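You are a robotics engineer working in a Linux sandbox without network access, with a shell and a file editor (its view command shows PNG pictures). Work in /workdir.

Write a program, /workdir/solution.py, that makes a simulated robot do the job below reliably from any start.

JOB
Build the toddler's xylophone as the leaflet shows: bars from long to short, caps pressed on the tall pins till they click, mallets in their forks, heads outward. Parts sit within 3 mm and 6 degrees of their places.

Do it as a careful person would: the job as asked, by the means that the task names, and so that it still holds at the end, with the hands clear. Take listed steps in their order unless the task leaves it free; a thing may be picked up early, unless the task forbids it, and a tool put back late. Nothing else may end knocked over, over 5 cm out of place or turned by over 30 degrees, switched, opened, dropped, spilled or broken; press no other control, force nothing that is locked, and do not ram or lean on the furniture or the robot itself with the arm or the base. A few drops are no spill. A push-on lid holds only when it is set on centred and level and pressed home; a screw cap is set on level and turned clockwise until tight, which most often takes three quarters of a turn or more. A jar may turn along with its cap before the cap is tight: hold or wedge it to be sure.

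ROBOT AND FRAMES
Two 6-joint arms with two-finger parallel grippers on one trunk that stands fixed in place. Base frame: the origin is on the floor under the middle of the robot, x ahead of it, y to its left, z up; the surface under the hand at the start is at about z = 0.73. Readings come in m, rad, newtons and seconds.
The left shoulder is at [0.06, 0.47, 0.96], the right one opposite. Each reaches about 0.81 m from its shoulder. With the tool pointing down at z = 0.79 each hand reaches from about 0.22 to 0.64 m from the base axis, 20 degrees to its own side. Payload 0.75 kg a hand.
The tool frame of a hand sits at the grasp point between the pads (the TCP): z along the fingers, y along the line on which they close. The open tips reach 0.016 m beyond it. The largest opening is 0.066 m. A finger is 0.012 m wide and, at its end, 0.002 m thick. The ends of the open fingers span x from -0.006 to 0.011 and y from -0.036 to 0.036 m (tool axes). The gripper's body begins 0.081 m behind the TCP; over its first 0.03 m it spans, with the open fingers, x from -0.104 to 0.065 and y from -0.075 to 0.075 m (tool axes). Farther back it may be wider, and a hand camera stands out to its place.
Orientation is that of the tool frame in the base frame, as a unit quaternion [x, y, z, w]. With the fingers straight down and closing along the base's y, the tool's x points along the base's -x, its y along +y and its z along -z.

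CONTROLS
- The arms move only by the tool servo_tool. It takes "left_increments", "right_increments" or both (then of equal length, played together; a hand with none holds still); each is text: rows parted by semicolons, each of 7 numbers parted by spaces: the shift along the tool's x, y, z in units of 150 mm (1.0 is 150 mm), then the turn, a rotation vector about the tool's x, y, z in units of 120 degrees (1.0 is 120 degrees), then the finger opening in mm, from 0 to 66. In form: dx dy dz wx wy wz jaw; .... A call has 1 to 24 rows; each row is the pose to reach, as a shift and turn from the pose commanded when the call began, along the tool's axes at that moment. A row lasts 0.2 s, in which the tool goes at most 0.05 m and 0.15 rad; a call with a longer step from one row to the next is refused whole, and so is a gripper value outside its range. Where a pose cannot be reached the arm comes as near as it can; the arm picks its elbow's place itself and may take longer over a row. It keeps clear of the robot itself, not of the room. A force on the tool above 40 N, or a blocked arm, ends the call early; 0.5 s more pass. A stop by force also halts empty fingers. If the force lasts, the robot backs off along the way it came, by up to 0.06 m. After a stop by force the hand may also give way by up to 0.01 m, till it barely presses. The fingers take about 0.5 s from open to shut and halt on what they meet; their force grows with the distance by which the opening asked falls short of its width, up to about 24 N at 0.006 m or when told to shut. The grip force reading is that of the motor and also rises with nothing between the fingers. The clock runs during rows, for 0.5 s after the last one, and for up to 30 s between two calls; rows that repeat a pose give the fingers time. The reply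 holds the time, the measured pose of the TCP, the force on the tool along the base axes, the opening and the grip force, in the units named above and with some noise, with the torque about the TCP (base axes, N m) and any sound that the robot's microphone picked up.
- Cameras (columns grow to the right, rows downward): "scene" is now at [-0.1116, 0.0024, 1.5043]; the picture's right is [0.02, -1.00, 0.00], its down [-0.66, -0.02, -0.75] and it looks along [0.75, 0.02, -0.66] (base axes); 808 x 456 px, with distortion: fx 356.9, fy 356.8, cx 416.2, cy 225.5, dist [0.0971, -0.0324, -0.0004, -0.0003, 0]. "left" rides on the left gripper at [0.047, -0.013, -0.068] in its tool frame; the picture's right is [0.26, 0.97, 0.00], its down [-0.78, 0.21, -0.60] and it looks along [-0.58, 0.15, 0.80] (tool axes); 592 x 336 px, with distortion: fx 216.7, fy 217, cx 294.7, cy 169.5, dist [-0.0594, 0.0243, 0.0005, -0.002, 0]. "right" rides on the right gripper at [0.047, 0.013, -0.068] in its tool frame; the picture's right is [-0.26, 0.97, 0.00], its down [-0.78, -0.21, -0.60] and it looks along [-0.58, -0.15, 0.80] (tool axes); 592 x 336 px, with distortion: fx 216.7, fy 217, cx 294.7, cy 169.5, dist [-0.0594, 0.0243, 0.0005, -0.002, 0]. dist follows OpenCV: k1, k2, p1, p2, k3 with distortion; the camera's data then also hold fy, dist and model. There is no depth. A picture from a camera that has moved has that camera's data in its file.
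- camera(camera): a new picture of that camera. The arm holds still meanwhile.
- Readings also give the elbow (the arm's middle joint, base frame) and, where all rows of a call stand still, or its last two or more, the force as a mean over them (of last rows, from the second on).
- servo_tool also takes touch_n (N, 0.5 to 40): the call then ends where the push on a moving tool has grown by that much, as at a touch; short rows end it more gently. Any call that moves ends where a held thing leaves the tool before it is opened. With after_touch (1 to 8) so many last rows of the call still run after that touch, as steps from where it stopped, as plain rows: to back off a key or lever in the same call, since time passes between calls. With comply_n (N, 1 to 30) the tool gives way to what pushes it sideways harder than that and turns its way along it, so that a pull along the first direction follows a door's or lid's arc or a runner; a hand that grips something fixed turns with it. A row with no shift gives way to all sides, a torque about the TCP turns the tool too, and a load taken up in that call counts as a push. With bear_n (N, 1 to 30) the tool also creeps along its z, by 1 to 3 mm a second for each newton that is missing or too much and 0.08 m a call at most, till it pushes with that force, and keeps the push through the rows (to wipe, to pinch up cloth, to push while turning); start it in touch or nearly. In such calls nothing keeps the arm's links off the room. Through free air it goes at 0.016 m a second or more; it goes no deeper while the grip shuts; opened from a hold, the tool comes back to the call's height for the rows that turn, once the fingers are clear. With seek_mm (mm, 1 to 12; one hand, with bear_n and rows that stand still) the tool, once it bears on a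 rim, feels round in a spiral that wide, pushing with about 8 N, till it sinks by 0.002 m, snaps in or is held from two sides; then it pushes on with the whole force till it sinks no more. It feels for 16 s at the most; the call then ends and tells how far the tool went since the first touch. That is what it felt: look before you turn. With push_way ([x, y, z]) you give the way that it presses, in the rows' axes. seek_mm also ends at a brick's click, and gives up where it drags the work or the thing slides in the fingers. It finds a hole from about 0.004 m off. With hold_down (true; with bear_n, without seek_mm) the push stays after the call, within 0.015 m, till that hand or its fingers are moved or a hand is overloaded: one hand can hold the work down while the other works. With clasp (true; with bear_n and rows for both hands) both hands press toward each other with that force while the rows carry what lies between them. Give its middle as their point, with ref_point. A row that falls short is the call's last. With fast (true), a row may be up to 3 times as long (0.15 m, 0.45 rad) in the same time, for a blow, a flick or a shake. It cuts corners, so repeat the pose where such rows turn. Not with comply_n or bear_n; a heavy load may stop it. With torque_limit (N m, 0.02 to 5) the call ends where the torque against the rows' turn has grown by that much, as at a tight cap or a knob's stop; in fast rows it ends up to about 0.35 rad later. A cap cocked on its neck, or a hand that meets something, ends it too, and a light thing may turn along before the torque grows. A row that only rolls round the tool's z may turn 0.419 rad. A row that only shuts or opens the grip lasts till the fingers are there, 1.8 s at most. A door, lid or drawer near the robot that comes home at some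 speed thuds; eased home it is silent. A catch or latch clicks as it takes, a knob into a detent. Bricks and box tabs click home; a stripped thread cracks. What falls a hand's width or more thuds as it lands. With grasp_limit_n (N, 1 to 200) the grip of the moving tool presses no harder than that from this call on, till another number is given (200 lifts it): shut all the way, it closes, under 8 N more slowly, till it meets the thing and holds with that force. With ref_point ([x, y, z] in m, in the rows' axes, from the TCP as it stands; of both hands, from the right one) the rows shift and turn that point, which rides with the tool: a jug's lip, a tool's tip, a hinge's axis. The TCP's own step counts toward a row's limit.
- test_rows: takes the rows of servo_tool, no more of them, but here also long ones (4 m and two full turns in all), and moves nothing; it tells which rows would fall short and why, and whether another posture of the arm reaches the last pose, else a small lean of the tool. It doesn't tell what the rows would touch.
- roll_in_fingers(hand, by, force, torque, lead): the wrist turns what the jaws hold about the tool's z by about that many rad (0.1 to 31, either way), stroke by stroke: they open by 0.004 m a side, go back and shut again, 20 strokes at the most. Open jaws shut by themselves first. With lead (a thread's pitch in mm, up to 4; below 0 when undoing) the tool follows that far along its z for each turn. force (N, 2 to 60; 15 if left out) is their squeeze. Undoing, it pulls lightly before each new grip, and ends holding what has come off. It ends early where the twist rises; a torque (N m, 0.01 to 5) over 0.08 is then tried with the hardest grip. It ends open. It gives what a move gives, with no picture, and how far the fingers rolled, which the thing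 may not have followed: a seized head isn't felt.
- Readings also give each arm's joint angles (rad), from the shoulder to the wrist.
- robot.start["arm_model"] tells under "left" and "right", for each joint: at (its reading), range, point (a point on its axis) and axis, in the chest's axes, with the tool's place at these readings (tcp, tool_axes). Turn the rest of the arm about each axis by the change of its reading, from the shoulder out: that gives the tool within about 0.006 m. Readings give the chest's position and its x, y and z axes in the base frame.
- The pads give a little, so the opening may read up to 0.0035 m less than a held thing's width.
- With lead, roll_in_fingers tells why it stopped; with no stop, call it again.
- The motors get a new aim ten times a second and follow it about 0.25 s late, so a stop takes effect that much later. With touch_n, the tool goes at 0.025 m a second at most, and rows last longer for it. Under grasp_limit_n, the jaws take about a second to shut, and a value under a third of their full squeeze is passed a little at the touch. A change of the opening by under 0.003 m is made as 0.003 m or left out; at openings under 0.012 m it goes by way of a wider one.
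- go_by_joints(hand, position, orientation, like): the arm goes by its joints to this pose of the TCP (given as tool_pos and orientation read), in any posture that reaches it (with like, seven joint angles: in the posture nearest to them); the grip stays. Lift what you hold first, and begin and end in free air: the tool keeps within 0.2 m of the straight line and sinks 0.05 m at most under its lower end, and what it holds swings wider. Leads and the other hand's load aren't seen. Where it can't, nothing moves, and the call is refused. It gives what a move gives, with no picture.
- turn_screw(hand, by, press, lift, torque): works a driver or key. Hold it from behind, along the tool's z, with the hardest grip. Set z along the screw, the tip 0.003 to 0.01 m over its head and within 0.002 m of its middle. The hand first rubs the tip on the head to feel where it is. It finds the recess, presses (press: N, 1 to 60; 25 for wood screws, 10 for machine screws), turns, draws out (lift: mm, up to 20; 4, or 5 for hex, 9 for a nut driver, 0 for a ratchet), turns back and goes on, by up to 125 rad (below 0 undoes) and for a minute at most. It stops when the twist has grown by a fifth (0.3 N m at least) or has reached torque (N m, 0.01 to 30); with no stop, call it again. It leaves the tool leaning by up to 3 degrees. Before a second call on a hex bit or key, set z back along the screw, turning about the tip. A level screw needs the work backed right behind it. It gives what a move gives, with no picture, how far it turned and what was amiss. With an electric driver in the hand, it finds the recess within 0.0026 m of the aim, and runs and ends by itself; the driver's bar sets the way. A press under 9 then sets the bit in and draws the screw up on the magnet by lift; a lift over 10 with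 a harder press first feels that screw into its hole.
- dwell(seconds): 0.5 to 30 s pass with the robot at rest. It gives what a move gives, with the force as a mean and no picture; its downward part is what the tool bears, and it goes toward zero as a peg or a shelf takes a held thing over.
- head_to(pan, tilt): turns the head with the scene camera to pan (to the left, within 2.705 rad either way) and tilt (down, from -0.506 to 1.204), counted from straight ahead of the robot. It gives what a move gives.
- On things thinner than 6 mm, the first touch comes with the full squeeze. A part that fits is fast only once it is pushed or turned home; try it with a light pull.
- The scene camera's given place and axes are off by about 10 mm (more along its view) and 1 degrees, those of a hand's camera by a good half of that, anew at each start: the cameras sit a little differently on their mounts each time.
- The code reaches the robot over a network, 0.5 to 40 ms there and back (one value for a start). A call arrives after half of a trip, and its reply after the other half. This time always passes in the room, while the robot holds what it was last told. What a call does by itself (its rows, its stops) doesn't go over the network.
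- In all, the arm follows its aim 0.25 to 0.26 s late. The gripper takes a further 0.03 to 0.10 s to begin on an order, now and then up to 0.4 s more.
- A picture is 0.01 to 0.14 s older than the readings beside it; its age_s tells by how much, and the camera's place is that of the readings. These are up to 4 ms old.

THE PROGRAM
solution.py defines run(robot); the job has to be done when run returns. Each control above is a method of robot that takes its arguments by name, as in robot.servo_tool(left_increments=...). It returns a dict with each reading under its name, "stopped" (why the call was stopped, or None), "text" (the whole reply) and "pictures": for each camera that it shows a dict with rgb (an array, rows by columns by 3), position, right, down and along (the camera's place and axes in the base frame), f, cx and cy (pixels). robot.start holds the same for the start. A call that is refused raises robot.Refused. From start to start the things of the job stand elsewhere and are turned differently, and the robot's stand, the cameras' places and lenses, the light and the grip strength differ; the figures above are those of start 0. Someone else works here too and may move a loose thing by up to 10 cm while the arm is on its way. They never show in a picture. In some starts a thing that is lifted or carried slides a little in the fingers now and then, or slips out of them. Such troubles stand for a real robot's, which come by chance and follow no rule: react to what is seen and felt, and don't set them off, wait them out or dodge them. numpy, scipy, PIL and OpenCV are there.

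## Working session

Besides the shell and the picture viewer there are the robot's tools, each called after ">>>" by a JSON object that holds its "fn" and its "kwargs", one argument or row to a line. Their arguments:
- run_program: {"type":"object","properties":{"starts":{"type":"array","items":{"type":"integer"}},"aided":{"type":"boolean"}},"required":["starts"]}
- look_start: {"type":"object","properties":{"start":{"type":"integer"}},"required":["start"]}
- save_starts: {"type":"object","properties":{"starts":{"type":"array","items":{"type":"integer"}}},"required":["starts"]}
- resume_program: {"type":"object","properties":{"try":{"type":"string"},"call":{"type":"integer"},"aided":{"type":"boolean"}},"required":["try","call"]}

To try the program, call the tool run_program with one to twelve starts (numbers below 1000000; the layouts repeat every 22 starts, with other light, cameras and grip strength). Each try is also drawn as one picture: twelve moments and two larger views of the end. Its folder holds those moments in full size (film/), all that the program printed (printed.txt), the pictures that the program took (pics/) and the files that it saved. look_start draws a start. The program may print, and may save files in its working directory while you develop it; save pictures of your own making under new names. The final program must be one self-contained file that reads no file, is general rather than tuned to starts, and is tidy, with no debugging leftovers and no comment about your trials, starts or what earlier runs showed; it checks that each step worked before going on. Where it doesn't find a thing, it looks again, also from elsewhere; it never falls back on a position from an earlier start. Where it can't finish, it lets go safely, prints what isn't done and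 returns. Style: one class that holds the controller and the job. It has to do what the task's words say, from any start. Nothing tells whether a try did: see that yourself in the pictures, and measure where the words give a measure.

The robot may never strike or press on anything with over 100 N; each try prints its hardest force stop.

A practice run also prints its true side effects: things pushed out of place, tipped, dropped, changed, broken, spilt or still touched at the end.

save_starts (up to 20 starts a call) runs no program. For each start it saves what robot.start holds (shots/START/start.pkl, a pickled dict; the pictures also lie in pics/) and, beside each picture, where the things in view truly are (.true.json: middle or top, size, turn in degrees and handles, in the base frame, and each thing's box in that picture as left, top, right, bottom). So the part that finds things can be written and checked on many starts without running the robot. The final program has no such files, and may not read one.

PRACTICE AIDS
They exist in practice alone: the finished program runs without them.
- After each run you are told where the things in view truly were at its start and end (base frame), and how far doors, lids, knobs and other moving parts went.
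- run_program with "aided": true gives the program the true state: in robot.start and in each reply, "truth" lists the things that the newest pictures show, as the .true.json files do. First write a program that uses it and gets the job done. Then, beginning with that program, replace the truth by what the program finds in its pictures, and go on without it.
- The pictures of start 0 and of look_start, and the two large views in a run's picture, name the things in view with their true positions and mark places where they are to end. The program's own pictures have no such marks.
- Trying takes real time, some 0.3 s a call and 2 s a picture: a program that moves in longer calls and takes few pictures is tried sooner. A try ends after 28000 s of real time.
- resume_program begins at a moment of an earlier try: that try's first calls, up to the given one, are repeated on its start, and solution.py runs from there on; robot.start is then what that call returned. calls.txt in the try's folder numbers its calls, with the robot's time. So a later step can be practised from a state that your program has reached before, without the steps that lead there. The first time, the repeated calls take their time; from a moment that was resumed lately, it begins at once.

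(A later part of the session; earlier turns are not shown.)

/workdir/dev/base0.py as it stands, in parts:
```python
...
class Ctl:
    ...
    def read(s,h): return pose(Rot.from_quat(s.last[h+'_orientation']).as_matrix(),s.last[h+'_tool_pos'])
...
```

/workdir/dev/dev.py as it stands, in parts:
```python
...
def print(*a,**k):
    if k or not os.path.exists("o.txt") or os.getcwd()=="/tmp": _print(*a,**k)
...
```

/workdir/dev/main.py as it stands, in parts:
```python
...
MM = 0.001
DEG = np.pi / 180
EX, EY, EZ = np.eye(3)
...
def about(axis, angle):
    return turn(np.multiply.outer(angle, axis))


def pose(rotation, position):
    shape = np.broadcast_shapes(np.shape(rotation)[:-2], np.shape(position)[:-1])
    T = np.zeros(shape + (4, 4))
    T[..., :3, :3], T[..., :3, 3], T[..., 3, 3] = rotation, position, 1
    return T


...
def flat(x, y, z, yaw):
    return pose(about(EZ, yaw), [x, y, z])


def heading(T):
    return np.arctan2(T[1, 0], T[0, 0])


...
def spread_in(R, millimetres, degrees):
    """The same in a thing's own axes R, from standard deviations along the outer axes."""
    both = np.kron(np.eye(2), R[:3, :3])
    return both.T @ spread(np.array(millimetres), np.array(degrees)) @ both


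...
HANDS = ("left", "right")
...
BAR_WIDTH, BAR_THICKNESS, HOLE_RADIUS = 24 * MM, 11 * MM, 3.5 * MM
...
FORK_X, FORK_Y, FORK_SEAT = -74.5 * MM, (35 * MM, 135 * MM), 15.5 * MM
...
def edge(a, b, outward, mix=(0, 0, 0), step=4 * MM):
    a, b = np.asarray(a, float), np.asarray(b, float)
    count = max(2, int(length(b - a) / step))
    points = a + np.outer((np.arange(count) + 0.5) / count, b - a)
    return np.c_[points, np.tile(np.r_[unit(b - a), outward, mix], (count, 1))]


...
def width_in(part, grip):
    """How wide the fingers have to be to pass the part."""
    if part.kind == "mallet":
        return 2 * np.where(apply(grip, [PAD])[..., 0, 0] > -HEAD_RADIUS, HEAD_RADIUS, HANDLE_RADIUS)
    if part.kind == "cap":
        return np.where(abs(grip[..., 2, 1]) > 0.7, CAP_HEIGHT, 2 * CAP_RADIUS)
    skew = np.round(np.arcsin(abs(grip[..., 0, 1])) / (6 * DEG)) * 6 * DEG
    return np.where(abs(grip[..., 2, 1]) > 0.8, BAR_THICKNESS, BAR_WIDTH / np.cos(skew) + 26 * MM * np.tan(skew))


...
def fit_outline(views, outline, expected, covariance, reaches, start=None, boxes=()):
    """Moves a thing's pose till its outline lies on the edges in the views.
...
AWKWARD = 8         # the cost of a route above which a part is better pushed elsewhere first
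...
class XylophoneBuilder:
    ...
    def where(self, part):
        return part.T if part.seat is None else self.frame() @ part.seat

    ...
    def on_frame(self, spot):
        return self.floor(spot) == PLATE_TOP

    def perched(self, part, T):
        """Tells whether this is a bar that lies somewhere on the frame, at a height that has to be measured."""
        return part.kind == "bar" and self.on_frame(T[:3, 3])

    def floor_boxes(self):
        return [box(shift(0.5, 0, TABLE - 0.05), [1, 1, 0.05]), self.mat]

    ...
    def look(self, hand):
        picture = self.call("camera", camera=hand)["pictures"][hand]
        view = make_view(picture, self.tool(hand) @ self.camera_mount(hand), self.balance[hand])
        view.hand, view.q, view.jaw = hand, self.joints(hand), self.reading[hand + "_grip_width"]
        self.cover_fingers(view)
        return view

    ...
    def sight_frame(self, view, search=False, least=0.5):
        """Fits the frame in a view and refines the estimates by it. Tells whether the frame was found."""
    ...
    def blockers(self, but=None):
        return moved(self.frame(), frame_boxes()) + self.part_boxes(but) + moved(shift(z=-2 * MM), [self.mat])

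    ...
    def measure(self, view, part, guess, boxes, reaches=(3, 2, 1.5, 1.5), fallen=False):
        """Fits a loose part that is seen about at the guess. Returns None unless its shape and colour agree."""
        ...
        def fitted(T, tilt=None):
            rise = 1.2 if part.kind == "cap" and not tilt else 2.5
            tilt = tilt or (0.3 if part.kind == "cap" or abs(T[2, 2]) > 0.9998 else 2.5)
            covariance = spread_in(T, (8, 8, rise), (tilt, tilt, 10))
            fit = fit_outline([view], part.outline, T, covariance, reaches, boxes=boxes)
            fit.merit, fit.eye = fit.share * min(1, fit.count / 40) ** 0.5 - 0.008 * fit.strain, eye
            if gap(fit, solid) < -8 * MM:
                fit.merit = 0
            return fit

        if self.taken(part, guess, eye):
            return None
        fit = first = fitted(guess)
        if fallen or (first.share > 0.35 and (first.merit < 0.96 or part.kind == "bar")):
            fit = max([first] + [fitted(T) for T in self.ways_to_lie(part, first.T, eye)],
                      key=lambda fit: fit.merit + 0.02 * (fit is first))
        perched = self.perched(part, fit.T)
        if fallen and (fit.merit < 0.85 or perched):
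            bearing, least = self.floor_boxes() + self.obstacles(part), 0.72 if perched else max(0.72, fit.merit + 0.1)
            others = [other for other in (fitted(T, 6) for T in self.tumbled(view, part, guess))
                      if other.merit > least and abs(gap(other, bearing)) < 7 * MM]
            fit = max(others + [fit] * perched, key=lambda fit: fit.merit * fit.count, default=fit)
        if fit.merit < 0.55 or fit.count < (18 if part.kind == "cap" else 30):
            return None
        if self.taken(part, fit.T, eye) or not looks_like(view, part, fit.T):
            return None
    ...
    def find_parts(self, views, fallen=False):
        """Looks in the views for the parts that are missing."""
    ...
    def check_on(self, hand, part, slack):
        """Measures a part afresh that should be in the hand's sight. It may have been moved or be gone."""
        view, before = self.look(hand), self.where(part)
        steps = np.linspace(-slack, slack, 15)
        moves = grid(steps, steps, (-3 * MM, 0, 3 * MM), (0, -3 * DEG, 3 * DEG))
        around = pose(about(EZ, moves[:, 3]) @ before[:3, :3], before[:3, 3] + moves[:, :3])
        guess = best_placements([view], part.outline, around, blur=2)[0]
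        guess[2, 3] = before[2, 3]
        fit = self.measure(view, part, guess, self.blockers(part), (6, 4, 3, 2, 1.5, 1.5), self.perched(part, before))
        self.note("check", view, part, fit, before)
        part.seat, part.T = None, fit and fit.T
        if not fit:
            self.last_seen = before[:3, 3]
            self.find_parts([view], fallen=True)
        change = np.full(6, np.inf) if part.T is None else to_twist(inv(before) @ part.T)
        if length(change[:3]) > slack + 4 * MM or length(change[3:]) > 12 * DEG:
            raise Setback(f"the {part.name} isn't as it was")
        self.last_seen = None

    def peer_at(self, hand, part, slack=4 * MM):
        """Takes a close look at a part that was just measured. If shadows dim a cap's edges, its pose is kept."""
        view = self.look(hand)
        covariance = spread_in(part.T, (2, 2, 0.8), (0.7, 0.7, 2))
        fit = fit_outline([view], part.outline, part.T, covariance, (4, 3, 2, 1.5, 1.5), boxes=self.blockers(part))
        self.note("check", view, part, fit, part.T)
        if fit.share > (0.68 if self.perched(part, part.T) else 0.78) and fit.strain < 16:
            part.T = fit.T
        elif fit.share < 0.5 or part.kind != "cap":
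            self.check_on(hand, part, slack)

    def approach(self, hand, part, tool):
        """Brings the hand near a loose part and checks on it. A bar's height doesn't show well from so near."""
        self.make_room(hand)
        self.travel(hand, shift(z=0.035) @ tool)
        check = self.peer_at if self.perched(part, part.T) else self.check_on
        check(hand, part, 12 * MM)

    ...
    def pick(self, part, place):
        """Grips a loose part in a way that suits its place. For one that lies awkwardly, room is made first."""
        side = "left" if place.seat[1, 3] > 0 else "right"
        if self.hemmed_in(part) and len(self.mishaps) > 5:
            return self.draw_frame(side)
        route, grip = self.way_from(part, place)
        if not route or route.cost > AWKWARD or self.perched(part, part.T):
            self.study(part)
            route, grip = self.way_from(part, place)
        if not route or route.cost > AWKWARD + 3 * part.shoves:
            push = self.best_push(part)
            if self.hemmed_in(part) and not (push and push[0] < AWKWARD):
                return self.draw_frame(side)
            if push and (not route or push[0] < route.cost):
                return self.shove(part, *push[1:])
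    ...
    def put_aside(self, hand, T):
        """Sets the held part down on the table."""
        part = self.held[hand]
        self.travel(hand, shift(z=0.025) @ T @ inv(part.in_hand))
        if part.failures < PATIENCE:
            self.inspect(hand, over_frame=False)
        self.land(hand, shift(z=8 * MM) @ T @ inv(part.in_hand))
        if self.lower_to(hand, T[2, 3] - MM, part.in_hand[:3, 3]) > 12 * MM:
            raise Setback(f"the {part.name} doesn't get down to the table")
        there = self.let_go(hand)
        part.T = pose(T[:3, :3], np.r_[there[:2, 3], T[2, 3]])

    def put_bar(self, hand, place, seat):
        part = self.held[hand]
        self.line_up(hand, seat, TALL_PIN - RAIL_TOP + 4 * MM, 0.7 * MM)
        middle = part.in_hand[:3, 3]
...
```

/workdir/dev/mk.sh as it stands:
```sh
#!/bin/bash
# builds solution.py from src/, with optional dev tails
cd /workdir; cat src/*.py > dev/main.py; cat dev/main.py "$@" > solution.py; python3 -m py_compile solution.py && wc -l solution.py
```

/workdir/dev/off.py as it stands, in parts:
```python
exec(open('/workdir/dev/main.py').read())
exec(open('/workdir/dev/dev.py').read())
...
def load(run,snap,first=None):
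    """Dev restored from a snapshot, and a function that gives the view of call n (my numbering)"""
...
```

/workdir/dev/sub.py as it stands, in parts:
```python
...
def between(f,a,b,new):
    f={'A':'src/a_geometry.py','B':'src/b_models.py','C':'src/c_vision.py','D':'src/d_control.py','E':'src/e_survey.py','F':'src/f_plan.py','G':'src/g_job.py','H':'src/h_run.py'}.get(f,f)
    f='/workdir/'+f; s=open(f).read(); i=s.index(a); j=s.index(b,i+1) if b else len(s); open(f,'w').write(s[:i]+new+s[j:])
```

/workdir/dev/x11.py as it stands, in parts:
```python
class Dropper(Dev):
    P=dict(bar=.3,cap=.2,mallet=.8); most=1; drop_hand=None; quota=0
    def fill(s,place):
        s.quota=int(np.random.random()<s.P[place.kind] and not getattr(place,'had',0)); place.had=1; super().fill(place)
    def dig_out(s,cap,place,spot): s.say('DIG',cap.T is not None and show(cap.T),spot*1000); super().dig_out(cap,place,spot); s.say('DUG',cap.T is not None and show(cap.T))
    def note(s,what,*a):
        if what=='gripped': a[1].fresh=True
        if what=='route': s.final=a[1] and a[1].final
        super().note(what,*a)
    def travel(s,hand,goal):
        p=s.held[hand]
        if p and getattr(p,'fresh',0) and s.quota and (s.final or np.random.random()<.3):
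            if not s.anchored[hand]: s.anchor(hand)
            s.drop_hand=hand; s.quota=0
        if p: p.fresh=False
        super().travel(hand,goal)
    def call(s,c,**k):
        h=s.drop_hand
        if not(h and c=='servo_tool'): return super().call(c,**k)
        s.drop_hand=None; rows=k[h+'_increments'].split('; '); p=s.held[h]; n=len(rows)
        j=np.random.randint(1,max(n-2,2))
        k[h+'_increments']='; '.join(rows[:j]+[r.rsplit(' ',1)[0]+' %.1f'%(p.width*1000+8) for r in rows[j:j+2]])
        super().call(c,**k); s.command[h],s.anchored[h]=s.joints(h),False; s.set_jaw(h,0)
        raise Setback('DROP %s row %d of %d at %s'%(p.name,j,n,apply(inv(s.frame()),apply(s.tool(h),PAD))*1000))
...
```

```bash
cd /workdir; for d in runs/044*; do echo "== $d $(grep -c ' DONE' $d/o.txt) drops $(grep -c DROP $d/o.txt)"; awk '$1>45' $d/o.txt | grep -h 'SETBACK\|SHOVE\|EXC\|found' | cut -c1-120; done
```

```text
== runs/044_start152 8 drops 5
67 125 SETBACK DROP red bar row 17 of 24 at [-121.2   46.4  185.4]
74 134 found red bar [423.4 -42.6  16.2  -1.9 -14.8  26.5] 0.94 158
256 442 SETBACK DROP teal bar row 7 of 10 at [ 28.2 -22.6  72.9]
261 447 found teal bar [552.4 -83.8  38.7  -5.7  -1.    5.5] 0.98 120
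312 533 SETBACK DROP blue bar row 9 of 19 at [-87.6 -84.7 191.2]
317 539 found blue bar [ 367.3 -121.3    0.9  -10.1   -5.6  121.5] 0.97 70
350 591 SETBACK DROP purple bar row 8 of 11 at [  35.4 -114.6   74.8]
355 596 found purple bar [ 522.4 -276.4    4.7    0.1   -0.   146.9] 0.95 78
416 699 SETBACK DROP pink bar row 10 of 20 at [ -71.9 -140.4  195.7]
424 712 found pink bar [ 323.8 -186.7   -1.2    0.     0.    76.1] 0.57 79
426 718 found pink bar [ 321.9 -184.9    4.6   73.4   57.3   60.1] 0.94 103
426 718 SETBACK the pink bar isn't as it was
444 748 found pink bar [ 305.4 -353.8   -2.5    0.1   -0.   150.5] 0.99 99
444 748 SETBACK the pink bar isn't as it was
== runs/044_start153 8 drops 4
69 133 SETBACK DROP red bar row 13 of 24 at [-151.6   18.1  175.7]
75 143 found red bar [384.5 -42.5  12.5   1.9 -12.3   1. ] 0.94 160
101 185 SHOVE orange bar left [716.8 313.3   4.7  17.7  15.9  96.4] [726.6 347.7  22.4] az 15 tilt 35 xz 0.57 way [-59.5
104 197 SETBACK the orange bar isn't as it was
109 206 found orange bar [717.  315.5   4.7  17.6  15.7  96.6] 0.93 133
111 208 SHOVE orange bar left [717.3 315.2   4.4  17.7  15.7  96.7] [727.9 356.6  22.4] az -30 tilt 35 xz 0.57 way [-44.
124 245 found orange bar [696.4 311.    6.3  -0.1  -0.1 100. ] 1.00 159
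135 266 SETBACK DROP orange bar row 21 of 24 at [ 68.4 217.5 118.4]
140 273 found orange bar [638.6 221.3  15.4  10.1   6.  141.3] 0.98 88
251 449 found blue bar [496.7 347.8   5.5   0.3  -0.1 138.6] 0.99 110
251 449 SETBACK the blue bar isn't as it was
280 500 SETBACK DROP blue bar row 12 of 24 at [-137.8   23.   121.4]
285 507 found blue bar [358.   -0.5   0.2  -8.5  -4.3 125.4] 0.79 107
319 570 SETBACK DROP purple bar row 21 of 24 at [  11.8 -280.2   93.6]
324 576 found purple bar [ 561.2 -332.5    4.7    0.    -0.    62.7] 0.92 122
== runs/044_start154 8 drops 5
67 125 SETBACK DROP red bar row 12 of 24 at [-159.3   48.4  113.3]
72 132 found red bar [351.4  -2.2   9.5   4.2  -8.5  31.2] 0.93 138
154 258 SETBACK DROP yellow bar row 16 of 24 at [-142.1   92.2  235.9]
159 264 found yellow bar [330.3 -16.7  31.  -41.9 -54.1 152.4] 0.99 76
162 272 SETBACK the yellow bar isn't as it was
167 286 found yellow bar [305.2 -32.6   4.  -35.9 -97.7 107.2] 0.99 157
173 300 SETBACK the yellow bar isn't as it was
178 311 found yellow bar [306.  -32.6   4.4  42.4 105.5 104.9] 0.84 132
181 320 found yellow bar [290.2 -18.2   8.6  35.3 104.8 100.6] 0.77 73
181 320 SETBACK the yellow bar isn't as it was
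185 330 SETBACK the yellow bar isn't as it was
197 344 SETBACK the yellow bar isn't in the grip
202 354 found yellow bar [307.5 -29.9   4.7  35.1  89.1 114.8] 0.97 154
219 376 SETBACK the yellow bar isn't in the grip
224 384 found yellow bar [306.5 -30.4   4.7  30.7  90.8 110.1] 0.91 144
230 393 SETBACK the yellow bar isn't as it was
249 427 found yellow bar [277.6 255.9  -3.2  -0.    0.   57. ] 0.97 123
249 427 SETBACK the yellow bar isn't as it was
337 571 SETBACK DROP teal bar row 7 of 10 at [ 39.9 -23.   78.1]
342 576 found teal bar [547.8 -82.8  36.9  -9.3  -2.5   1.1] 0.85 124
414 706 SETBACK DROP blue bar row 16 of 24 at [-93.  -56.7 256.6]
419 711 found blue bar [357.5 -77.6  -0.5 -24.4 -27.1  80.3] 0.82 93
421 716 SETBACK the blue bar isn't as it was
424 721 SETBACK the blue bar isn't as it was
485 826 SETBACK DROP purple bar row 20 of 24 at [  67.9 -256.7   76.9]
490 833 found purple bar [ 603.4 -312.5    6.6   -0.     0.     6.9] 0.93 88
== runs/044_start155 8 drops 3
117 199 SETBACK DROP yellow bar row 9 of 14 at [ 38.6  93.8 102.9]
124 208 found yellow bar [537.6 169.8  12.   88.2   1.9   0.8] 0.97 67
126 213 found yellow bar [537.4 168.7  13.2  89.    2.7  -0.1] 1.00 90
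147 246 found yellow bar [280.9 256.9  -2.7  -0.   -0.   28.8] 1.00 106
147 246 SETBACK the yellow bar isn't as it was
214 355 SETBACK DROP teal bar row 7 of 10 at [ 26.4 -23.4  77.4]
219 360 found teal bar [541.5 -76.8  39.9  -0.1   0.    4.4] 0.97 123
244 400 found blue bar [448.4 332.2   5.3   0.   -0.1   9.4] 0.95 86
244 400 SETBACK the blue bar isn't as it was
247 406 SETBACK the blue bar isn't as it was
342 570 SETBACK DROP pink bar row 19 of 24 at [ -55.1 -135.7  263. ]
349 578 found pink bar [ 399.3 -133.1   10.3   -2.   -17.4   11.7] 0.85 117
== runs/044_start156 8 drops 5
67 126 SETBACK DROP red bar row 12 of 24 at [-170.8  -28.5  176.5]
73 135 found red bar [351.3 -25.5   1.   -4.9  -6.7  63.2] 0.99 139
117 206 SETBACK DROP orange bar row 6 of 9 at [ 40.7 107.2  84.4]
122 211 found orange bar [556.8 165.1  50.    0.6   0.1  72.3] 0.97 148
225 378 SETBACK DROP teal bar row 5 of 10 at [  7.9 -31.9 136.8]
230 383 found teal bar [ 602.8 -114.7   38.4   -0.8   -3.4  176.7] 0.98 140
313 526 SETBACK DROP purple bar row 15 of 24 at [  44.2 -304.4   63.8]
318 534 found purple bar [ 593.9 -282.8    3.6   -0.    -0.1    1.3] 0.99 139
379 632 SETBACK DROP pink bar row 17 of 24 at [ -87.3 -133.1  259.4]
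384 638 found pink bar [393.7 -89.3   4.8  -0.    0.  114.1] 0.91 72
== runs/044_start157 8 drops 4
67 124 SETBACK DROP red bar row 13 of 24 at [-144.7  -15.9  178.1]
73 134 found red bar [373.4 -80.7   9.1  -3.2 -10.3  19.9] 0.98 150
209 351 SETBACK DROP teal bar row 7 of 10 at [ 22.8 -24.1  81.3]
216 360 found teal bar [561.1  16.3  45.   35.8   0.2   0.4] 1.00 150
289 488 SETBACK DROP blue bar row 12 of 24 at [-152.   -68.6  236.7]
294 494 found blue bar [318.7 -21.7   1.5  83.   44.   42.7] 0.98 127
325 537 SETBACK the blue bar isn't in the grip
328 543 found blue bar [277.7   3.1  -4.4   0.   -0.   -0.3] 0.91 53
403 672 SETBACK DROP pink bar row 20 of 24 at [  16.3 -157.1  131.4]
411 686 found pink bar [ 471.9 -111.    38.4    1.6  110.9  114.6] 0.83 95
437 733 found pink bar [ 314.6 -336.1   -2.4    0.2   -0.1  119.5] 0.86 56
437 733 SETBACK the pink bar isn't as it was
== runs/044_start158 8 drops 4
106 193 SETBACK DROP orange bar row 6 of 9 at [ 38.  106.9  75.3]
111 198 found orange bar [537.2  92.2  39.8   0.4   8.2 179.3] 1.00 138
114 216 SHOVE orange bar left [536.8  92.2  38.9   0.4   0.2 179.4] [629.5  93.5  49.8] az -15 tilt 35 xz 0.57 way [-61.
118 227 SETBACK the orange bar isn't as it was
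123 252 found orange bar [537.2  92.   39.7   0.   10.9 179.2] 1.00 164
125 260 SHOVE orange bar left [536.9  92.3  39.3   0.4   0.8 179.5] [497.6 101.6  58.1] az -105 tilt 35 xz 0.57 way [-30
140 306 found orange bar [517.4  95.8  52.2  -3.  -26.7   2.3] 0.96 157
205 422 SETBACK DROP green bar row 13 of 24 at [  36.6 -265.6  118.2]
210 430 found green bar [ 578.9 -340.4    5.7    0.1   -0.2  114.2] 0.98 125
297 579 SETBACK DROP blue bar row 14 of 24 at [-118.8  -50.4  245.7]
302 585 found blue bar [341.5 -53.   -6.2  -0.   -0.1  84.7] 0.95 139
340 652 SETBACK DROP purple bar row 16 of 24 at [  31.7 -229.    76.4]
345 657 found purple bar [ 525.9 -294.9    2.     4.5    9.9  116.1] 0.85 119
== runs/044_start159 8 drops 4
62 123 SETBACK the red bar isn't as it was
68 136 found red bar [ 317.  -208.1   -3.7   -0.1    0.1   89.6] 0.97 150
102 196 SETBACK DROP red bar row 15 of 19 at [ 34.9 157.7 105.7]
109 204 found red bar [535.6 174.6   5.3   0.   -0.    3.7] 0.96 156
111 207 SHOVE red bar left [535.4 174.5   5.5   0.2   0.2   3.6] [494.8 177.5  25.6] az -120 tilt 25 xz 0.42 way [-110. 
124 239 found red bar [446.6 171.8   6.   -0.3   0.    2.6] 0.99 168
180 326 SETBACK DROP yellow bar row 20 of 24 at [ 26.8  75.7 138.6]
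185 331 found yellow bar [552.6  49.   55.   -7.1 -10.7  38.3] 1.00 98
315 567 SETBACK DROP blue bar row 13 of 16 at [ 36.3 -67.   78.3]
320 572 found blue bar [ 541.2 -154.1   38.2    1.2   -1.    37.7] 0.97 68
358 645 SETBACK DROP purple bar row 15 of 24 at [  45.3 -192.7   91.8]
363 650 found purple bar [ 561.2 -276.2    5.6    6.8    0.3  120.7] 0.91 103
393 696 SETBACK a move was cut short: stopped in row 7 (left hand): the held thing left the tool; the commanded pose is 
398 701 found pink bar [555.9 266.2   4.1  -0.    0.    2.3] 1.00 80
405 716 SETBACK a move was cut short: stopped in row 5 (left hand): the held thing left the tool; the commanded pose is 
410 724 found pink bar [550.7 265.6   4.2  -0.    0.    2.3] 1.00 76
== runs/044_start160 8 drops 5
68 127 SETBACK DROP red bar row 16 of 24 at [-120.1   75.5  126.8]
73 134 found red bar [358.  -46.    5.  -13.8  -1.2 173.2] 0.99 87
157 263 SETBACK DROP green bar row 17 of 24 at [  24.9 -260.9  106.8]
162 269 found green bar [ 552.1 -323.5    6.2   -0.1   -0.    20.1] 1.00 150
226 376 SETBACK DROP teal bar row 6 of 10 at [ 31.1 -20.5  99.8]
231 381 found teal bar [ 561.1 -103.9   45.6   22.2   83.4   89.8] 0.94 138
255 424 SETBACK the teal bar isn't as it was
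261 436 found teal bar [ 284.3 -261.4   -3.9   -0.     0.1   31.9] 0.96 135
311 522 SETBACK DROP blue bar row 14 of 24 at [-120.5  -48.8  248.4]
316 528 found blue bar [359.  -62.4  -5.6  -0.    0.   93.6] 0.94 82
318 530 SHOVE blue bar right [359.8 -62.5  -3.5  -0.2  -0.1  93.4] [ 365.2 -102.3   16.5] az 120 tilt 25 xz 0.42 way [-2
331 570 found blue bar [344.5 -78.7  -7.9  -0.1  -0.2  89.6] 0.82 103
365 624 SETBACK DROP purple bar row 7 of 10 at [  38.6 -111.    78.6]
370 629 found purple bar [ 557.9 -207.3   39.6   -0.    -0.8  178.7] 0.97 113
== runs/044_start161 8 drops 5
93 160 SETBACK DROP orange bar row 6 of 9 at [ 36.7 111.6  73.9]
98 165 found orange bar [544.4 201.9   9.1  -0.    0.  179.8] 0.91 78
132 216 SETBACK DROP yellow bar row 12 of 24 at [104.2 327.1  94.7]
137 224 found yellow bar [630.6 315.3   6.    0.    0.   69.7] 0.88 63
198 321 SETBACK DROP green bar row 21 of 24 at [-69.4   2.  133.3]
203 327 found green bar [396.2 -54.3   4.9   0.   -0.1  89.9] 0.92 123
240 395 SETBACK DROP teal bar row 17 of 24 at [  88.3 -195.3  167.2]
247 406 found teal bar [ 669.8 -296.8    2.7    0.     0.2   17.9] 1.00 150
349 577 SETBACK DROP purple bar row 9 of 14 at [  46.1 -136.3  103.3]
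354 582 found purple bar [ 596.5 -249.9    4.7    0.    -0.   164.4] 0.85 99
```

```bash
cd /workdir; awk '$1>=159 && $1<=236' runs/044_start154/o.txt | grep -v '  frame' | cut -c1-150; awk '$1>=294 && $1<=328' runs/044_start157/o.txt | grep -v '  frame' | cut -c1-150
```

```text
159 264 found yellow bar [330.3 -16.7  31.  -41.9 -54.1 152.4] 0.99 76
159 264 route yellow bar right rest [310.  120.   -3.5  -0.    0.   90. ] cost 1.63 [330.  -24.3  40.1] az 95 tilt 40 xz 0.07 lee 0.27
162 272   check yellow bar None
162 272 SETBACK the yellow bar isn't as it was
167 286 found yellow bar [305.2 -32.6   4.  -35.9 -97.7 107.2] 0.99 157
167 286 route yellow bar right rest [280.    0.    4.2 -45.2 -26.1  56. ] cost 1.62 [309.1 -33.6  22.2] az 153 tilt 21 xz 0.35 lee 0.36
169 297   check yellow bar [296.9 -43.9   4.9 -33.7 -90.7 112.1] d [ -8.3 -11.3   0.9] 0.80 127
172 300   check yellow bar [297.  -44.3   5.1 -32.8 -88.5 113.5] d [ 0.2 -0.4  0.2] 0.61 77
173 300   check yellow bar None
173 300 SETBACK the yellow bar isn't as it was
178 311 found yellow bar [306.  -32.6   4.4  42.4 105.5 104.9] 0.84 132
178 311 route yellow bar left rest [280.  260.    4.2 -17.2 -64.2 137.7] cost 2.02 [306.3 -32.1  24. ] az -55 tilt 7 xz 0.11 lee 0.29
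181 320   check yellow bar None
181 320 found yellow bar [290.2 -18.2   8.6  35.3 104.8 100.6] 0.77 73
181 320 SETBACK the yellow bar isn't as it was
182 323 route yellow bar right rest [ 280.   -60.     4.2   29.9  -51.8 -111. ] cost 2.18 [290.5 -18.   28.2] az 148 tilt 7 xz 0.11 lee 0.41
185 330   check yellow bar [303.7 -31.9   5.9  40.6 103.7 103.8] d [ 13.6 -13.6  -2.7] 0.77 116
185 330 SETBACK the yellow bar isn't as it was
186 332 route yellow bar right rest [ 280.     0.     4.2   17.2  -64.2 -137.7] cost 3.10 [306.7 -34.3  24.1] az 140 tilt 21 xz 0.37 lee 0.42
188 334   check yellow bar [297.1 -42.   11.9  41.7 109.1  99.1] d [ -6.7 -10.1   6. ] 0.70 110
191 338   check yellow bar [297.6 -41.9  11.8  42.7 111.1  97.6] d [ 0.5  0.2 -0.2] 0.81 104
195 342   gripped w 0.0 short 1.6 [ 1.  -0.   0.3]
197 344 SETBACK the yellow bar isn't in the grip
202 354 found yellow bar [307.5 -29.9   4.7  35.1  89.1 114.8] 0.97 154
202 354 route yellow bar right rest [ 280.   -60.     4.2   29.9  -51.8 -111. ] cost 2.23 [304.1 -33.4  24.7] az 57 tilt 14 xz 0.03 lee 0.34
204 361   check yellow bar [314.2 -38.8   9.7  37.7  93.1 112.7] d [ 6.7 -8.9  5. ] 0.83 124
207 365   check yellow bar [314.1 -38.2   7.8  39.1  99.1 107.9] d [-0.1  0.6 -1.9] 0.83 110
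208 365   check yellow bar [309.4 -34.    7.8  36.6  99.7 105.8] d [-4.8  4.8 -1.9] 0.93 120
210 368   check yellow bar [308.7 -33.9   6.7  38.3 103.  103.4] d [-0.7  0.2 -1.1] 0.94 123
211 368   check yellow bar [311.1 -36.1   7.2  38.8 103.9 102.9] d [ 1.8 -2.  -0.7] 0.91 121
213 370   check yellow bar [313.5 -37.4   7.4  39.8 104.4 102.7] d [ 2.3 -1.3  0.2] 0.62 80
214 370   check yellow bar [312.6 -35.6  12.4  43.2 105.4 103.1] d [1.4 0.5 5.2] 0.73 96
217 374   gripped w 0.0 short -0.5 [-1.7 -0.   1.5]
219 376 SETBACK the yellow bar isn't in the grip
224 384 found yellow bar [306.5 -30.4   4.7  30.7  90.8 110.1] 0.91 144
224 384 route yellow bar right rest [280.  -60.    4.2 -45.2 -26.1  56. ] cost 3.04 [318.4 -46.8  25.9] az 33 tilt 13 xz 0.06 lee 0.41
226 389   check yellow bar [306.7 -30.6   2.8  29.9  91.2 108.4] d [ 0.2 -0.2 -1.8] 0.94 85
229 393   check yellow bar [306.2 -30.9   3.8  31.1  92.4 106.2] d [-0.5 -0.3  1. ] 0.75 83
230 393   check yellow bar [305.  -31.7   2.4  38.7 103.6 102.9] d [-1.7 -1.1 -0.4] 0.98 103
230 393 SETBACK the yellow bar isn't as it was
231 395 route yellow bar left rest [ 280.   340.     4.2   17.2  -64.2 -137.7] cost 3.18 [300.6 -27.7  23.7] az -42 tilt 20 xz -0.35 lee 0.36
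234 401   check yellow bar [307.8 -34.6   6.7  42.4 103.8 106.3] d [ 2.8 -2.9  4.1] 0.85 75
294 494 found blue bar [318.7 -21.7   1.5  83.   44.   42.7] 0.98 127
294 494 route blue bar left rest [280.   -0.    4.2   0.  -76.1 163.1] cost 1.85 [320.9 -19.   20.8] az -127 tilt 20 xz 0.35 lee 0.30
297 503   check blue bar [320.1 -20.1   1.3  81.4  43.9  42.1] d [ 1.4  1.7 -1.2] 1.00 146
300 507   check blue bar [320.1 -20.4   1.8  81.8  43.8  42.1] d [ 0.  -0.4  0.5] 1.00 140
302 510   gripped w 10.1 short 0.0 [1.3 0.  0.7]
303 511 route blue bar left rest [280.   -0.    4.2   0.  -76.1 163.1] cost 1.78 [281.9  11.6  18.1] az -120 tilt 44 xz 0.26 lee 0.42
305 514   held d [-2.  -0.1  0.7] [-0.6 -1.  -0.5] 0.92 84
309 521 route blue bar left rest [280.   60.    4.2 -29.9 -51.8 111. ] cost 1.21 [281.5  12.2  19.2] az -105 tilt 41 xz 0.13 lee 0.29
311 523   check blue bar [ 281.3    1.4    4.     0.6   88.2 -156.6] d [ 1.1  1.8 -0.2] 0.66 85
314 527   check blue bar [ 283.     0.8    4.7    0.8   92.3 -153.7] d [ 1.7 -0.6  0.6] 0.60 72
315 527   check blue bar [285.9   0.8   5.    3.1 -92.7 150.4] d [ 4.6 -0.6  1. ] 0.62 80
317 529   check blue bar [288.1   0.6   5.5   3.  -97.  147.8] d [ 2.2 -0.2  0.5] 0.61 77
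318 529   check blue bar [289.7   0.9   6.5   3.8 -98.  146.1] d [3.8 0.1 1.5] 0.60 81
320 532   check blue bar [ 290.3    0.1    6.     4.2 -101.4  143.6] d [ 0.6 -0.7 -0.6] 0.57 70
321 532   check blue bar [ 295.2    1.2    9.3    4.4 -101.9  143. ] d [5.5 0.3 2.8] 0.59 80
323 534   gripped w 0.0 short -0.1 [6.6 0.  1.9]
325 537 SETBACK the blue bar isn't in the grip
328 543 found blue bar [277.7   3.1  -4.4   0.   -0.   -0.3] 0.91 53
328 543 route blue bar right final cost 0.87 [282.1   3.1   8.5] az 180 tilt 25 xz 0.42 lee 0.14
```

```bash
cd /workdir; python3 - <<'E'
import sys; sys.path.insert(0,'/workdir/dev'); from sub import *
sub('E','''        if part.kind == "mallet":
            lying.append(flat(0, 0, FORK_SEAT, heading(T)))
''','''        if part.kind == "mallet":
            lying.append(flat(0, 0, FORK_SEAT, heading(T)))
        if part.kind == "bar":
            lying.append(pose(level[:3, :3] @ about(EX, 90 * DEG), EZ * BAR_WIDTH / 2))
''')
sub('E','''abs(T[2, 2]) > 0.9998 else 2.5)''','''abs(T[2, 1:3]).max() > 0.9998 else 2.5)''')
E
cat src/*.py > dev/main.py; cat > dev/t58.py <<'E'
exec(open('/workdir/dev/off.py').read())
run='runs/044_start154'
snaps=sorted((int(f.split('_')[-1][:-4]),f) for f in glob.glob(run+'/s/*.pkl'))
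def at(n):
    s,view=load(run,[f for k,f in snaps if k<n][-1]); s.say=lambda *a:None; s.pic=lambda *a:None
    s.correction={h:np.eye(4) for h in HANDS}; return s,next(p for p in s.parts if p.name=='yellow bar'),view(n)
def txt(T): return '%s yaw %.0f roll %.0f'%(T[:3,3]*1000,np.degrees(heading(T))%180,np.degrees(np.arccos(T[2,2])))
for n0,ns in ((159,(162,)),(167,(169,172,173)),(178,(181,)),(178,(185,)),(178,(188,191)),(202,(204,207,208,210,211,213,214)),(224,(226,229,230)),(224,(234,))):
    s,part,v=at(n0); part.T=None; s.sight_frame(v,least=.7); s.find_parts([v],fallen=True); print(n0,v.hand,'found',txt(part.T)); T0=part.T
    for mode in ('tight','wide'):
        T=T0
        for n in ns:
            s,part,v=at(n); part.T=T
            if mode=='tight': f=fit_outline([v],part.outline,T,spread_in(T,(2,2,.8),(.7,.7,2)),(4,3,2,1.5,1.5),boxes=s.blockers(part))
            else:
                s.look=lambda h:v; got=[]; s.note=lambda w,*a: w=='check' and got.append(a[2])
                with suppress(Setback): s.check_on(v.hand,part,12*MM if n==ns[0] else 4*MM)
                f=got[0]
            if f: T=f.T
            print('   ',mode,n,v.hand,f and '%s %.2f %d %.1f'%(txt(f.T),f.share,f.count,f.strain))
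E
python3 dev/t58.py
```

```text
159 left found [303.  -32.    0.5] yaw 138 roll 90
    tight 162 right [303.6 -33.1   1.2] yaw 139 roll 91 0.92 97 5.2
    wide 162 right [298.8 -30.6   5.9] yaw 139 roll 90 0.77 80 5.5
167 right found [305.1 -32.6   4. ] yaw 139 roll 84
    tight 169 right [304.1 -34.1   3.1] yaw 138 roll 88 0.77 83 32.6
    tight 172 right [304.7 -33.6   3.2] yaw 138 roll 89 0.90 60 3.1
    tight 173 right [304.5 -33.4   3.1] yaw 139 roll 89 0.90 60 0.2
    wide 169 right [294.8 -43.5   4.1] yaw 139 roll 78 0.82 130 7.9
    wide 172 right None
    wide 173 right None
178 right found [307.6 -34.8   7.4] yaw 139 roll 90
    tight 181 left [308.4 -34.2   8.3] yaw 139 roll 91 0.86 66 1.6
    wide 181 left None
178 right found [307.6 -34.8   7.4] yaw 139 roll 90
    tight 185 right [306.  -33.6   7.6] yaw 139 roll 91 0.81 122 1.5
    wide 185 right [304.9 -33.4   2.2] yaw 139 roll 90 0.85 128 0.5
178 right found [307.6 -34.8   7.4] yaw 139 roll 90
    tight 188 right [306.8 -34.1   8.1] yaw 139 roll 90 0.89 107 1.1
    tight 191 right [307.8 -34.4   8.6] yaw 139 roll 91 0.93 70 1.2
    wide 188 right None
    wide 191 right [310.9 -36.9  10.1] yaw 139 roll 91 0.94 76 3.0
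202 right found [307.5 -29.9   4.7] yaw 139 roll 76
    tight 204 right [307.2 -32.3   4.3] yaw 139 roll 79 0.75 101 13.0
    tight 207 right [307.6 -32.5   2.6] yaw 139 roll 84 0.96 122 70.7
    tight 208 right [307.1 -32.2   2.8] yaw 139 roll 85 1.00 127 1.5
    tight 210 right [307.  -33.    2.5] yaw 139 roll 88 0.92 119 22.4
    tight 211 right [306.4 -32.5   2.9] yaw 139 roll 89 1.00 129 2.2
    tight 213 right [306.5 -32.4   2.8] yaw 139 roll 90 0.80 97 0.4
    tight 214 right [307.  -32.9   2.6] yaw 139 roll 89 0.78 93 0.4
    wide 204 right [314.  -38.9   9.8] yaw 139 roll 80 0.82 122 6.7
    wide 207 right [309.9 -34.8   7.5] yaw 139 roll 86 0.94 107 8.9
    wide 208 right [310.8 -35.5   8. ] yaw 139 roll 86 0.90 116 0.3
    wide 210 right [308.7 -34.1   6.8] yaw 139 roll 90 0.94 123 2.4
    wide 211 right [309.5 -35.    5.7] yaw 139 roll 90 0.95 125 1.4
    wide 213 right [316.1 -40.4   5. ] yaw 139 roll 90 0.61 76 0.8
    wide 214 right [315.3 -39.5   5.8] yaw 139 roll 90 0.63 81 0.5
224 right found [306.5 -30.4   4.7] yaw 139 roll 78
    tight 226 right [306.5 -30.7   4.3] yaw 138 roll 78 0.93 85 0.7
    tight 229 right [305.7 -30.9   5.5] yaw 137 roll 79 0.70 77 5.4
    tight 230 right [305.4 -31.3   5.7] yaw 138 roll 80 0.75 78 4.2
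    wide 226 right [306.7 -30.5   3.3] yaw 138 roll 78 0.92 83 0.7
    wide 229 right [305.1 -31.6   2. ] yaw 139 roll 90 0.97 101 0.9
    wide 230 right [305.1 -31.6   2.1] yaw 139 roll 90 0.99 103 0.6
224 right found [306.5 -30.4   4.7] yaw 139 roll 78
    tight 234 left [305.6 -29.1   4.1] yaw 138 roll 79 0.95 99 4.2
    wide 234 left [304.4 -31.4   5.8] yaw 139 roll 90 0.82 66 1.8
```

```bash
cd /workdir; python3 - <<'E'
import sys; sys.path.insert(0,'/workdir/dev'); from sub import *
between('D','    def perched','    def floor_boxes','''    def awry(self, part):
        """Tells whether this is a bar that lies on the frame or on its edge. Its height is hard to see from nearby."""
        return part.kind == "bar" and (self.on_frame(part.T[:3, 3]) or abs(part.T[2, 2]) < 0.9)

''')
sub('E','''        perched = self.perched(part, fit.T)
''','''        perched = part.kind == "bar" and self.on_frame(fit.T[:3, 3])
''')
sub('G','''        view, before = self.look(hand), self.where(part)
        steps = np.linspace(-slack''','''        view, before, awry = self.look(hand), part.T, self.awry(part)
        steps = np.linspace(-slack''')
sub('G','''        fit = self.measure(view, part, guess, self.blockers(part), (6, 4, 3, 2, 1.5, 1.5), self.perched(part, before))
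''','''        fits = [self.measure(view, part, T, self.blockers(part), (6, 4, 3, 2, 1.5, 1.5), fallen=awry)
                for T in [before] * awry + [guess]]
        fit = max(filter(None, fits), key=lambda fit: fit.merit, default=None)
''')
sub('G','''        part.seat, part.T = None, fit and fit.T
''','''        part.T = fit and fit.T
''')
sub('G','''(0.68 if self.perched(part, part.T) else 0.78)''','''(0.68 if self.awry(part) else 0.78)''')
sub('G','''self.peer_at if self.perched(part, part.T) else''','''self.peer_at if self.awry(part) else''')
sub('G','''route.cost > AWKWARD or self.perched(part, part.T):''','''route.cost > AWKWARD or self.awry(part):''')
sub('G','''        """Brings the hand near a loose part and checks on it. A bar's height doesn't show well from so near."""''','''        """Brings the hand near a loose part and checks on it."""''')
sub('G','''        part.T = pose(T[:3, :3], np.r_[there[:2, 3], T[2, 3]])
''','''        part.T = pose(T[:3, :3], np.r_[there[:2, 3], T[2, 3]])
        if self.awry(part):
            # It falls flat, and has to be found anew.
            part.T, self.last_seen = None, there[:3, 3]
''')
E
grep -n "check_on\|\.study(" src/*.py; cat src/*.py > dev/main.py; python3 dev/t58.py | grep -v tight
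```

```text
src/g_job.py:7:    def check_on(self, hand, part, slack):
src/g_job.py:37:            self.check_on(hand, part, slack)
src/g_job.py:43:        check = self.peer_at if self.awry(part) else self.check_on
src/g_job.py:52:        self.check_on(hand, part, 15 * MM)
src/g_job.py:120:            self.study(part)
159 left found [303.  -32.    0.5] yaw 138 roll 90Traceback (most recent call last):
  File "/workdir/dev/t58.py", line 17, in <module>
    with suppress(Setback): s.check_on(v.hand,part,12*MM if n==ns[0] else 4*MM)
                            ~~~~~~~~~~^^^^^^^^^^^^^^^^^^^^^^^^^^^^^^^^^^^^^^^^^
  File "<string>", line 1685, in check_on
TypeError: can't multiply sequence by non-int of type 'numpy.bool'
```

```bash
cd /workdir; python3 - <<'E'
import sys; sys.path.insert(0,'/workdir/dev'); from sub import *
sub('D','''and (self.on_frame(part.T[:3, 3]) or abs(part.T[2, 2]) < 0.9)''','''and bool(self.on_frame(part.T[:3, 3]) or abs(part.T[2, 2]) < 0.9)''')
E
cat src/*.py > dev/main.py; python3 dev/t58.py | grep -v tight
```

```text
159 left found [303.  -32.    0.5] yaw 138 roll 90
    wide 162 right [296.2 -22.4   1. ] yaw 139 roll 76 1.00 99 0.7
167 right found [305.1 -32.6   4. ] yaw 139 roll 84
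    wide 169 right [303.8 -33.6   2.5] yaw 139 roll 90 0.90 97 0.3
    wide 172 right [304.3 -33.5   2. ] yaw 139 roll 90 0.88 60 0.1
    wide 173 right [304.9 -34.3   1.1] yaw 139 roll 90 0.91 60 1.1
178 right found [307.6 -34.8   7.4] yaw 139 roll 90
    wide 181 left [310.1 -35.2  11.5] yaw 139 roll 91 0.92 72 5.0
178 right found [307.6 -34.8   7.4] yaw 139 roll 90
    wide 185 right [304.9 -33.4   2.2] yaw 139 roll 90 0.85 128 0.5
178 right found [307.6 -34.8   7.4] yaw 139 roll 90
    wide 188 right [306.9 -34.2   8.5] yaw 139 roll 90 0.90 107 0.2
    wide 191 right [307.7 -34.3   9. ] yaw 139 roll 91 0.93 70 1.0
202 right found [307.5 -29.9   4.7] yaw 139 roll 76
    wide 204 right [306.7 -33.5   5.9] yaw 139 roll 90 0.87 117 1.7
    wide 207 right [306.6 -33.1   7.8] yaw 139 roll 91 0.94 105 4.1
    wide 208 right [307.  -33.6   8.7] yaw 139 roll 91 0.94 105 2.2
    wide 210 right [302.8 -29.    6.2] yaw 139 roll 90 1.00 126 2.7
    wide 211 right [303.2 -29.4   5.6] yaw 139 roll 90 1.00 126 0.3
    wide 213 right [305.  -30.9   3.7] yaw 139 roll 90 0.80 100 0.8
    wide 214 right [304.4 -30.2   4.9] yaw 139 roll 90 0.78 93 0.7
224 right found [306.5 -30.4   4.7] yaw 139 roll 78
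    wide 226 right [306.7 -30.5   2.8] yaw 138 roll 78 0.94 85 0.9
    wide 229 right [305.1 -31.6   2.1] yaw 139 roll 90 0.97 101 0.8
    wide 230 right [305.1 -31.6   2.1] yaw 139 roll 90 0.99 103 0.6
224 right found [306.5 -30.4   4.7] yaw 139 roll 78
    wide 234 left [304.4 -31.4   5.8] yaw 139 roll 90 0.82 66 1.8
```

```bash
cd /workdir; sed -e "s/P=dict(bar=.3,cap=.2,mallet=.8)/P=dict(bar=.5,cap=.15,mallet=.5)/" -e "s/j=np.random.randint(1,max(n-2,2))/j=np.random.randint(max(1,int(.3*n)),max(n-2,int(.3*n)+2))/" dev/x11.py > dev/x16.py; dev/mk.sh dev/dev.py dev/x16.py
```

```text
2314 solution.py
```

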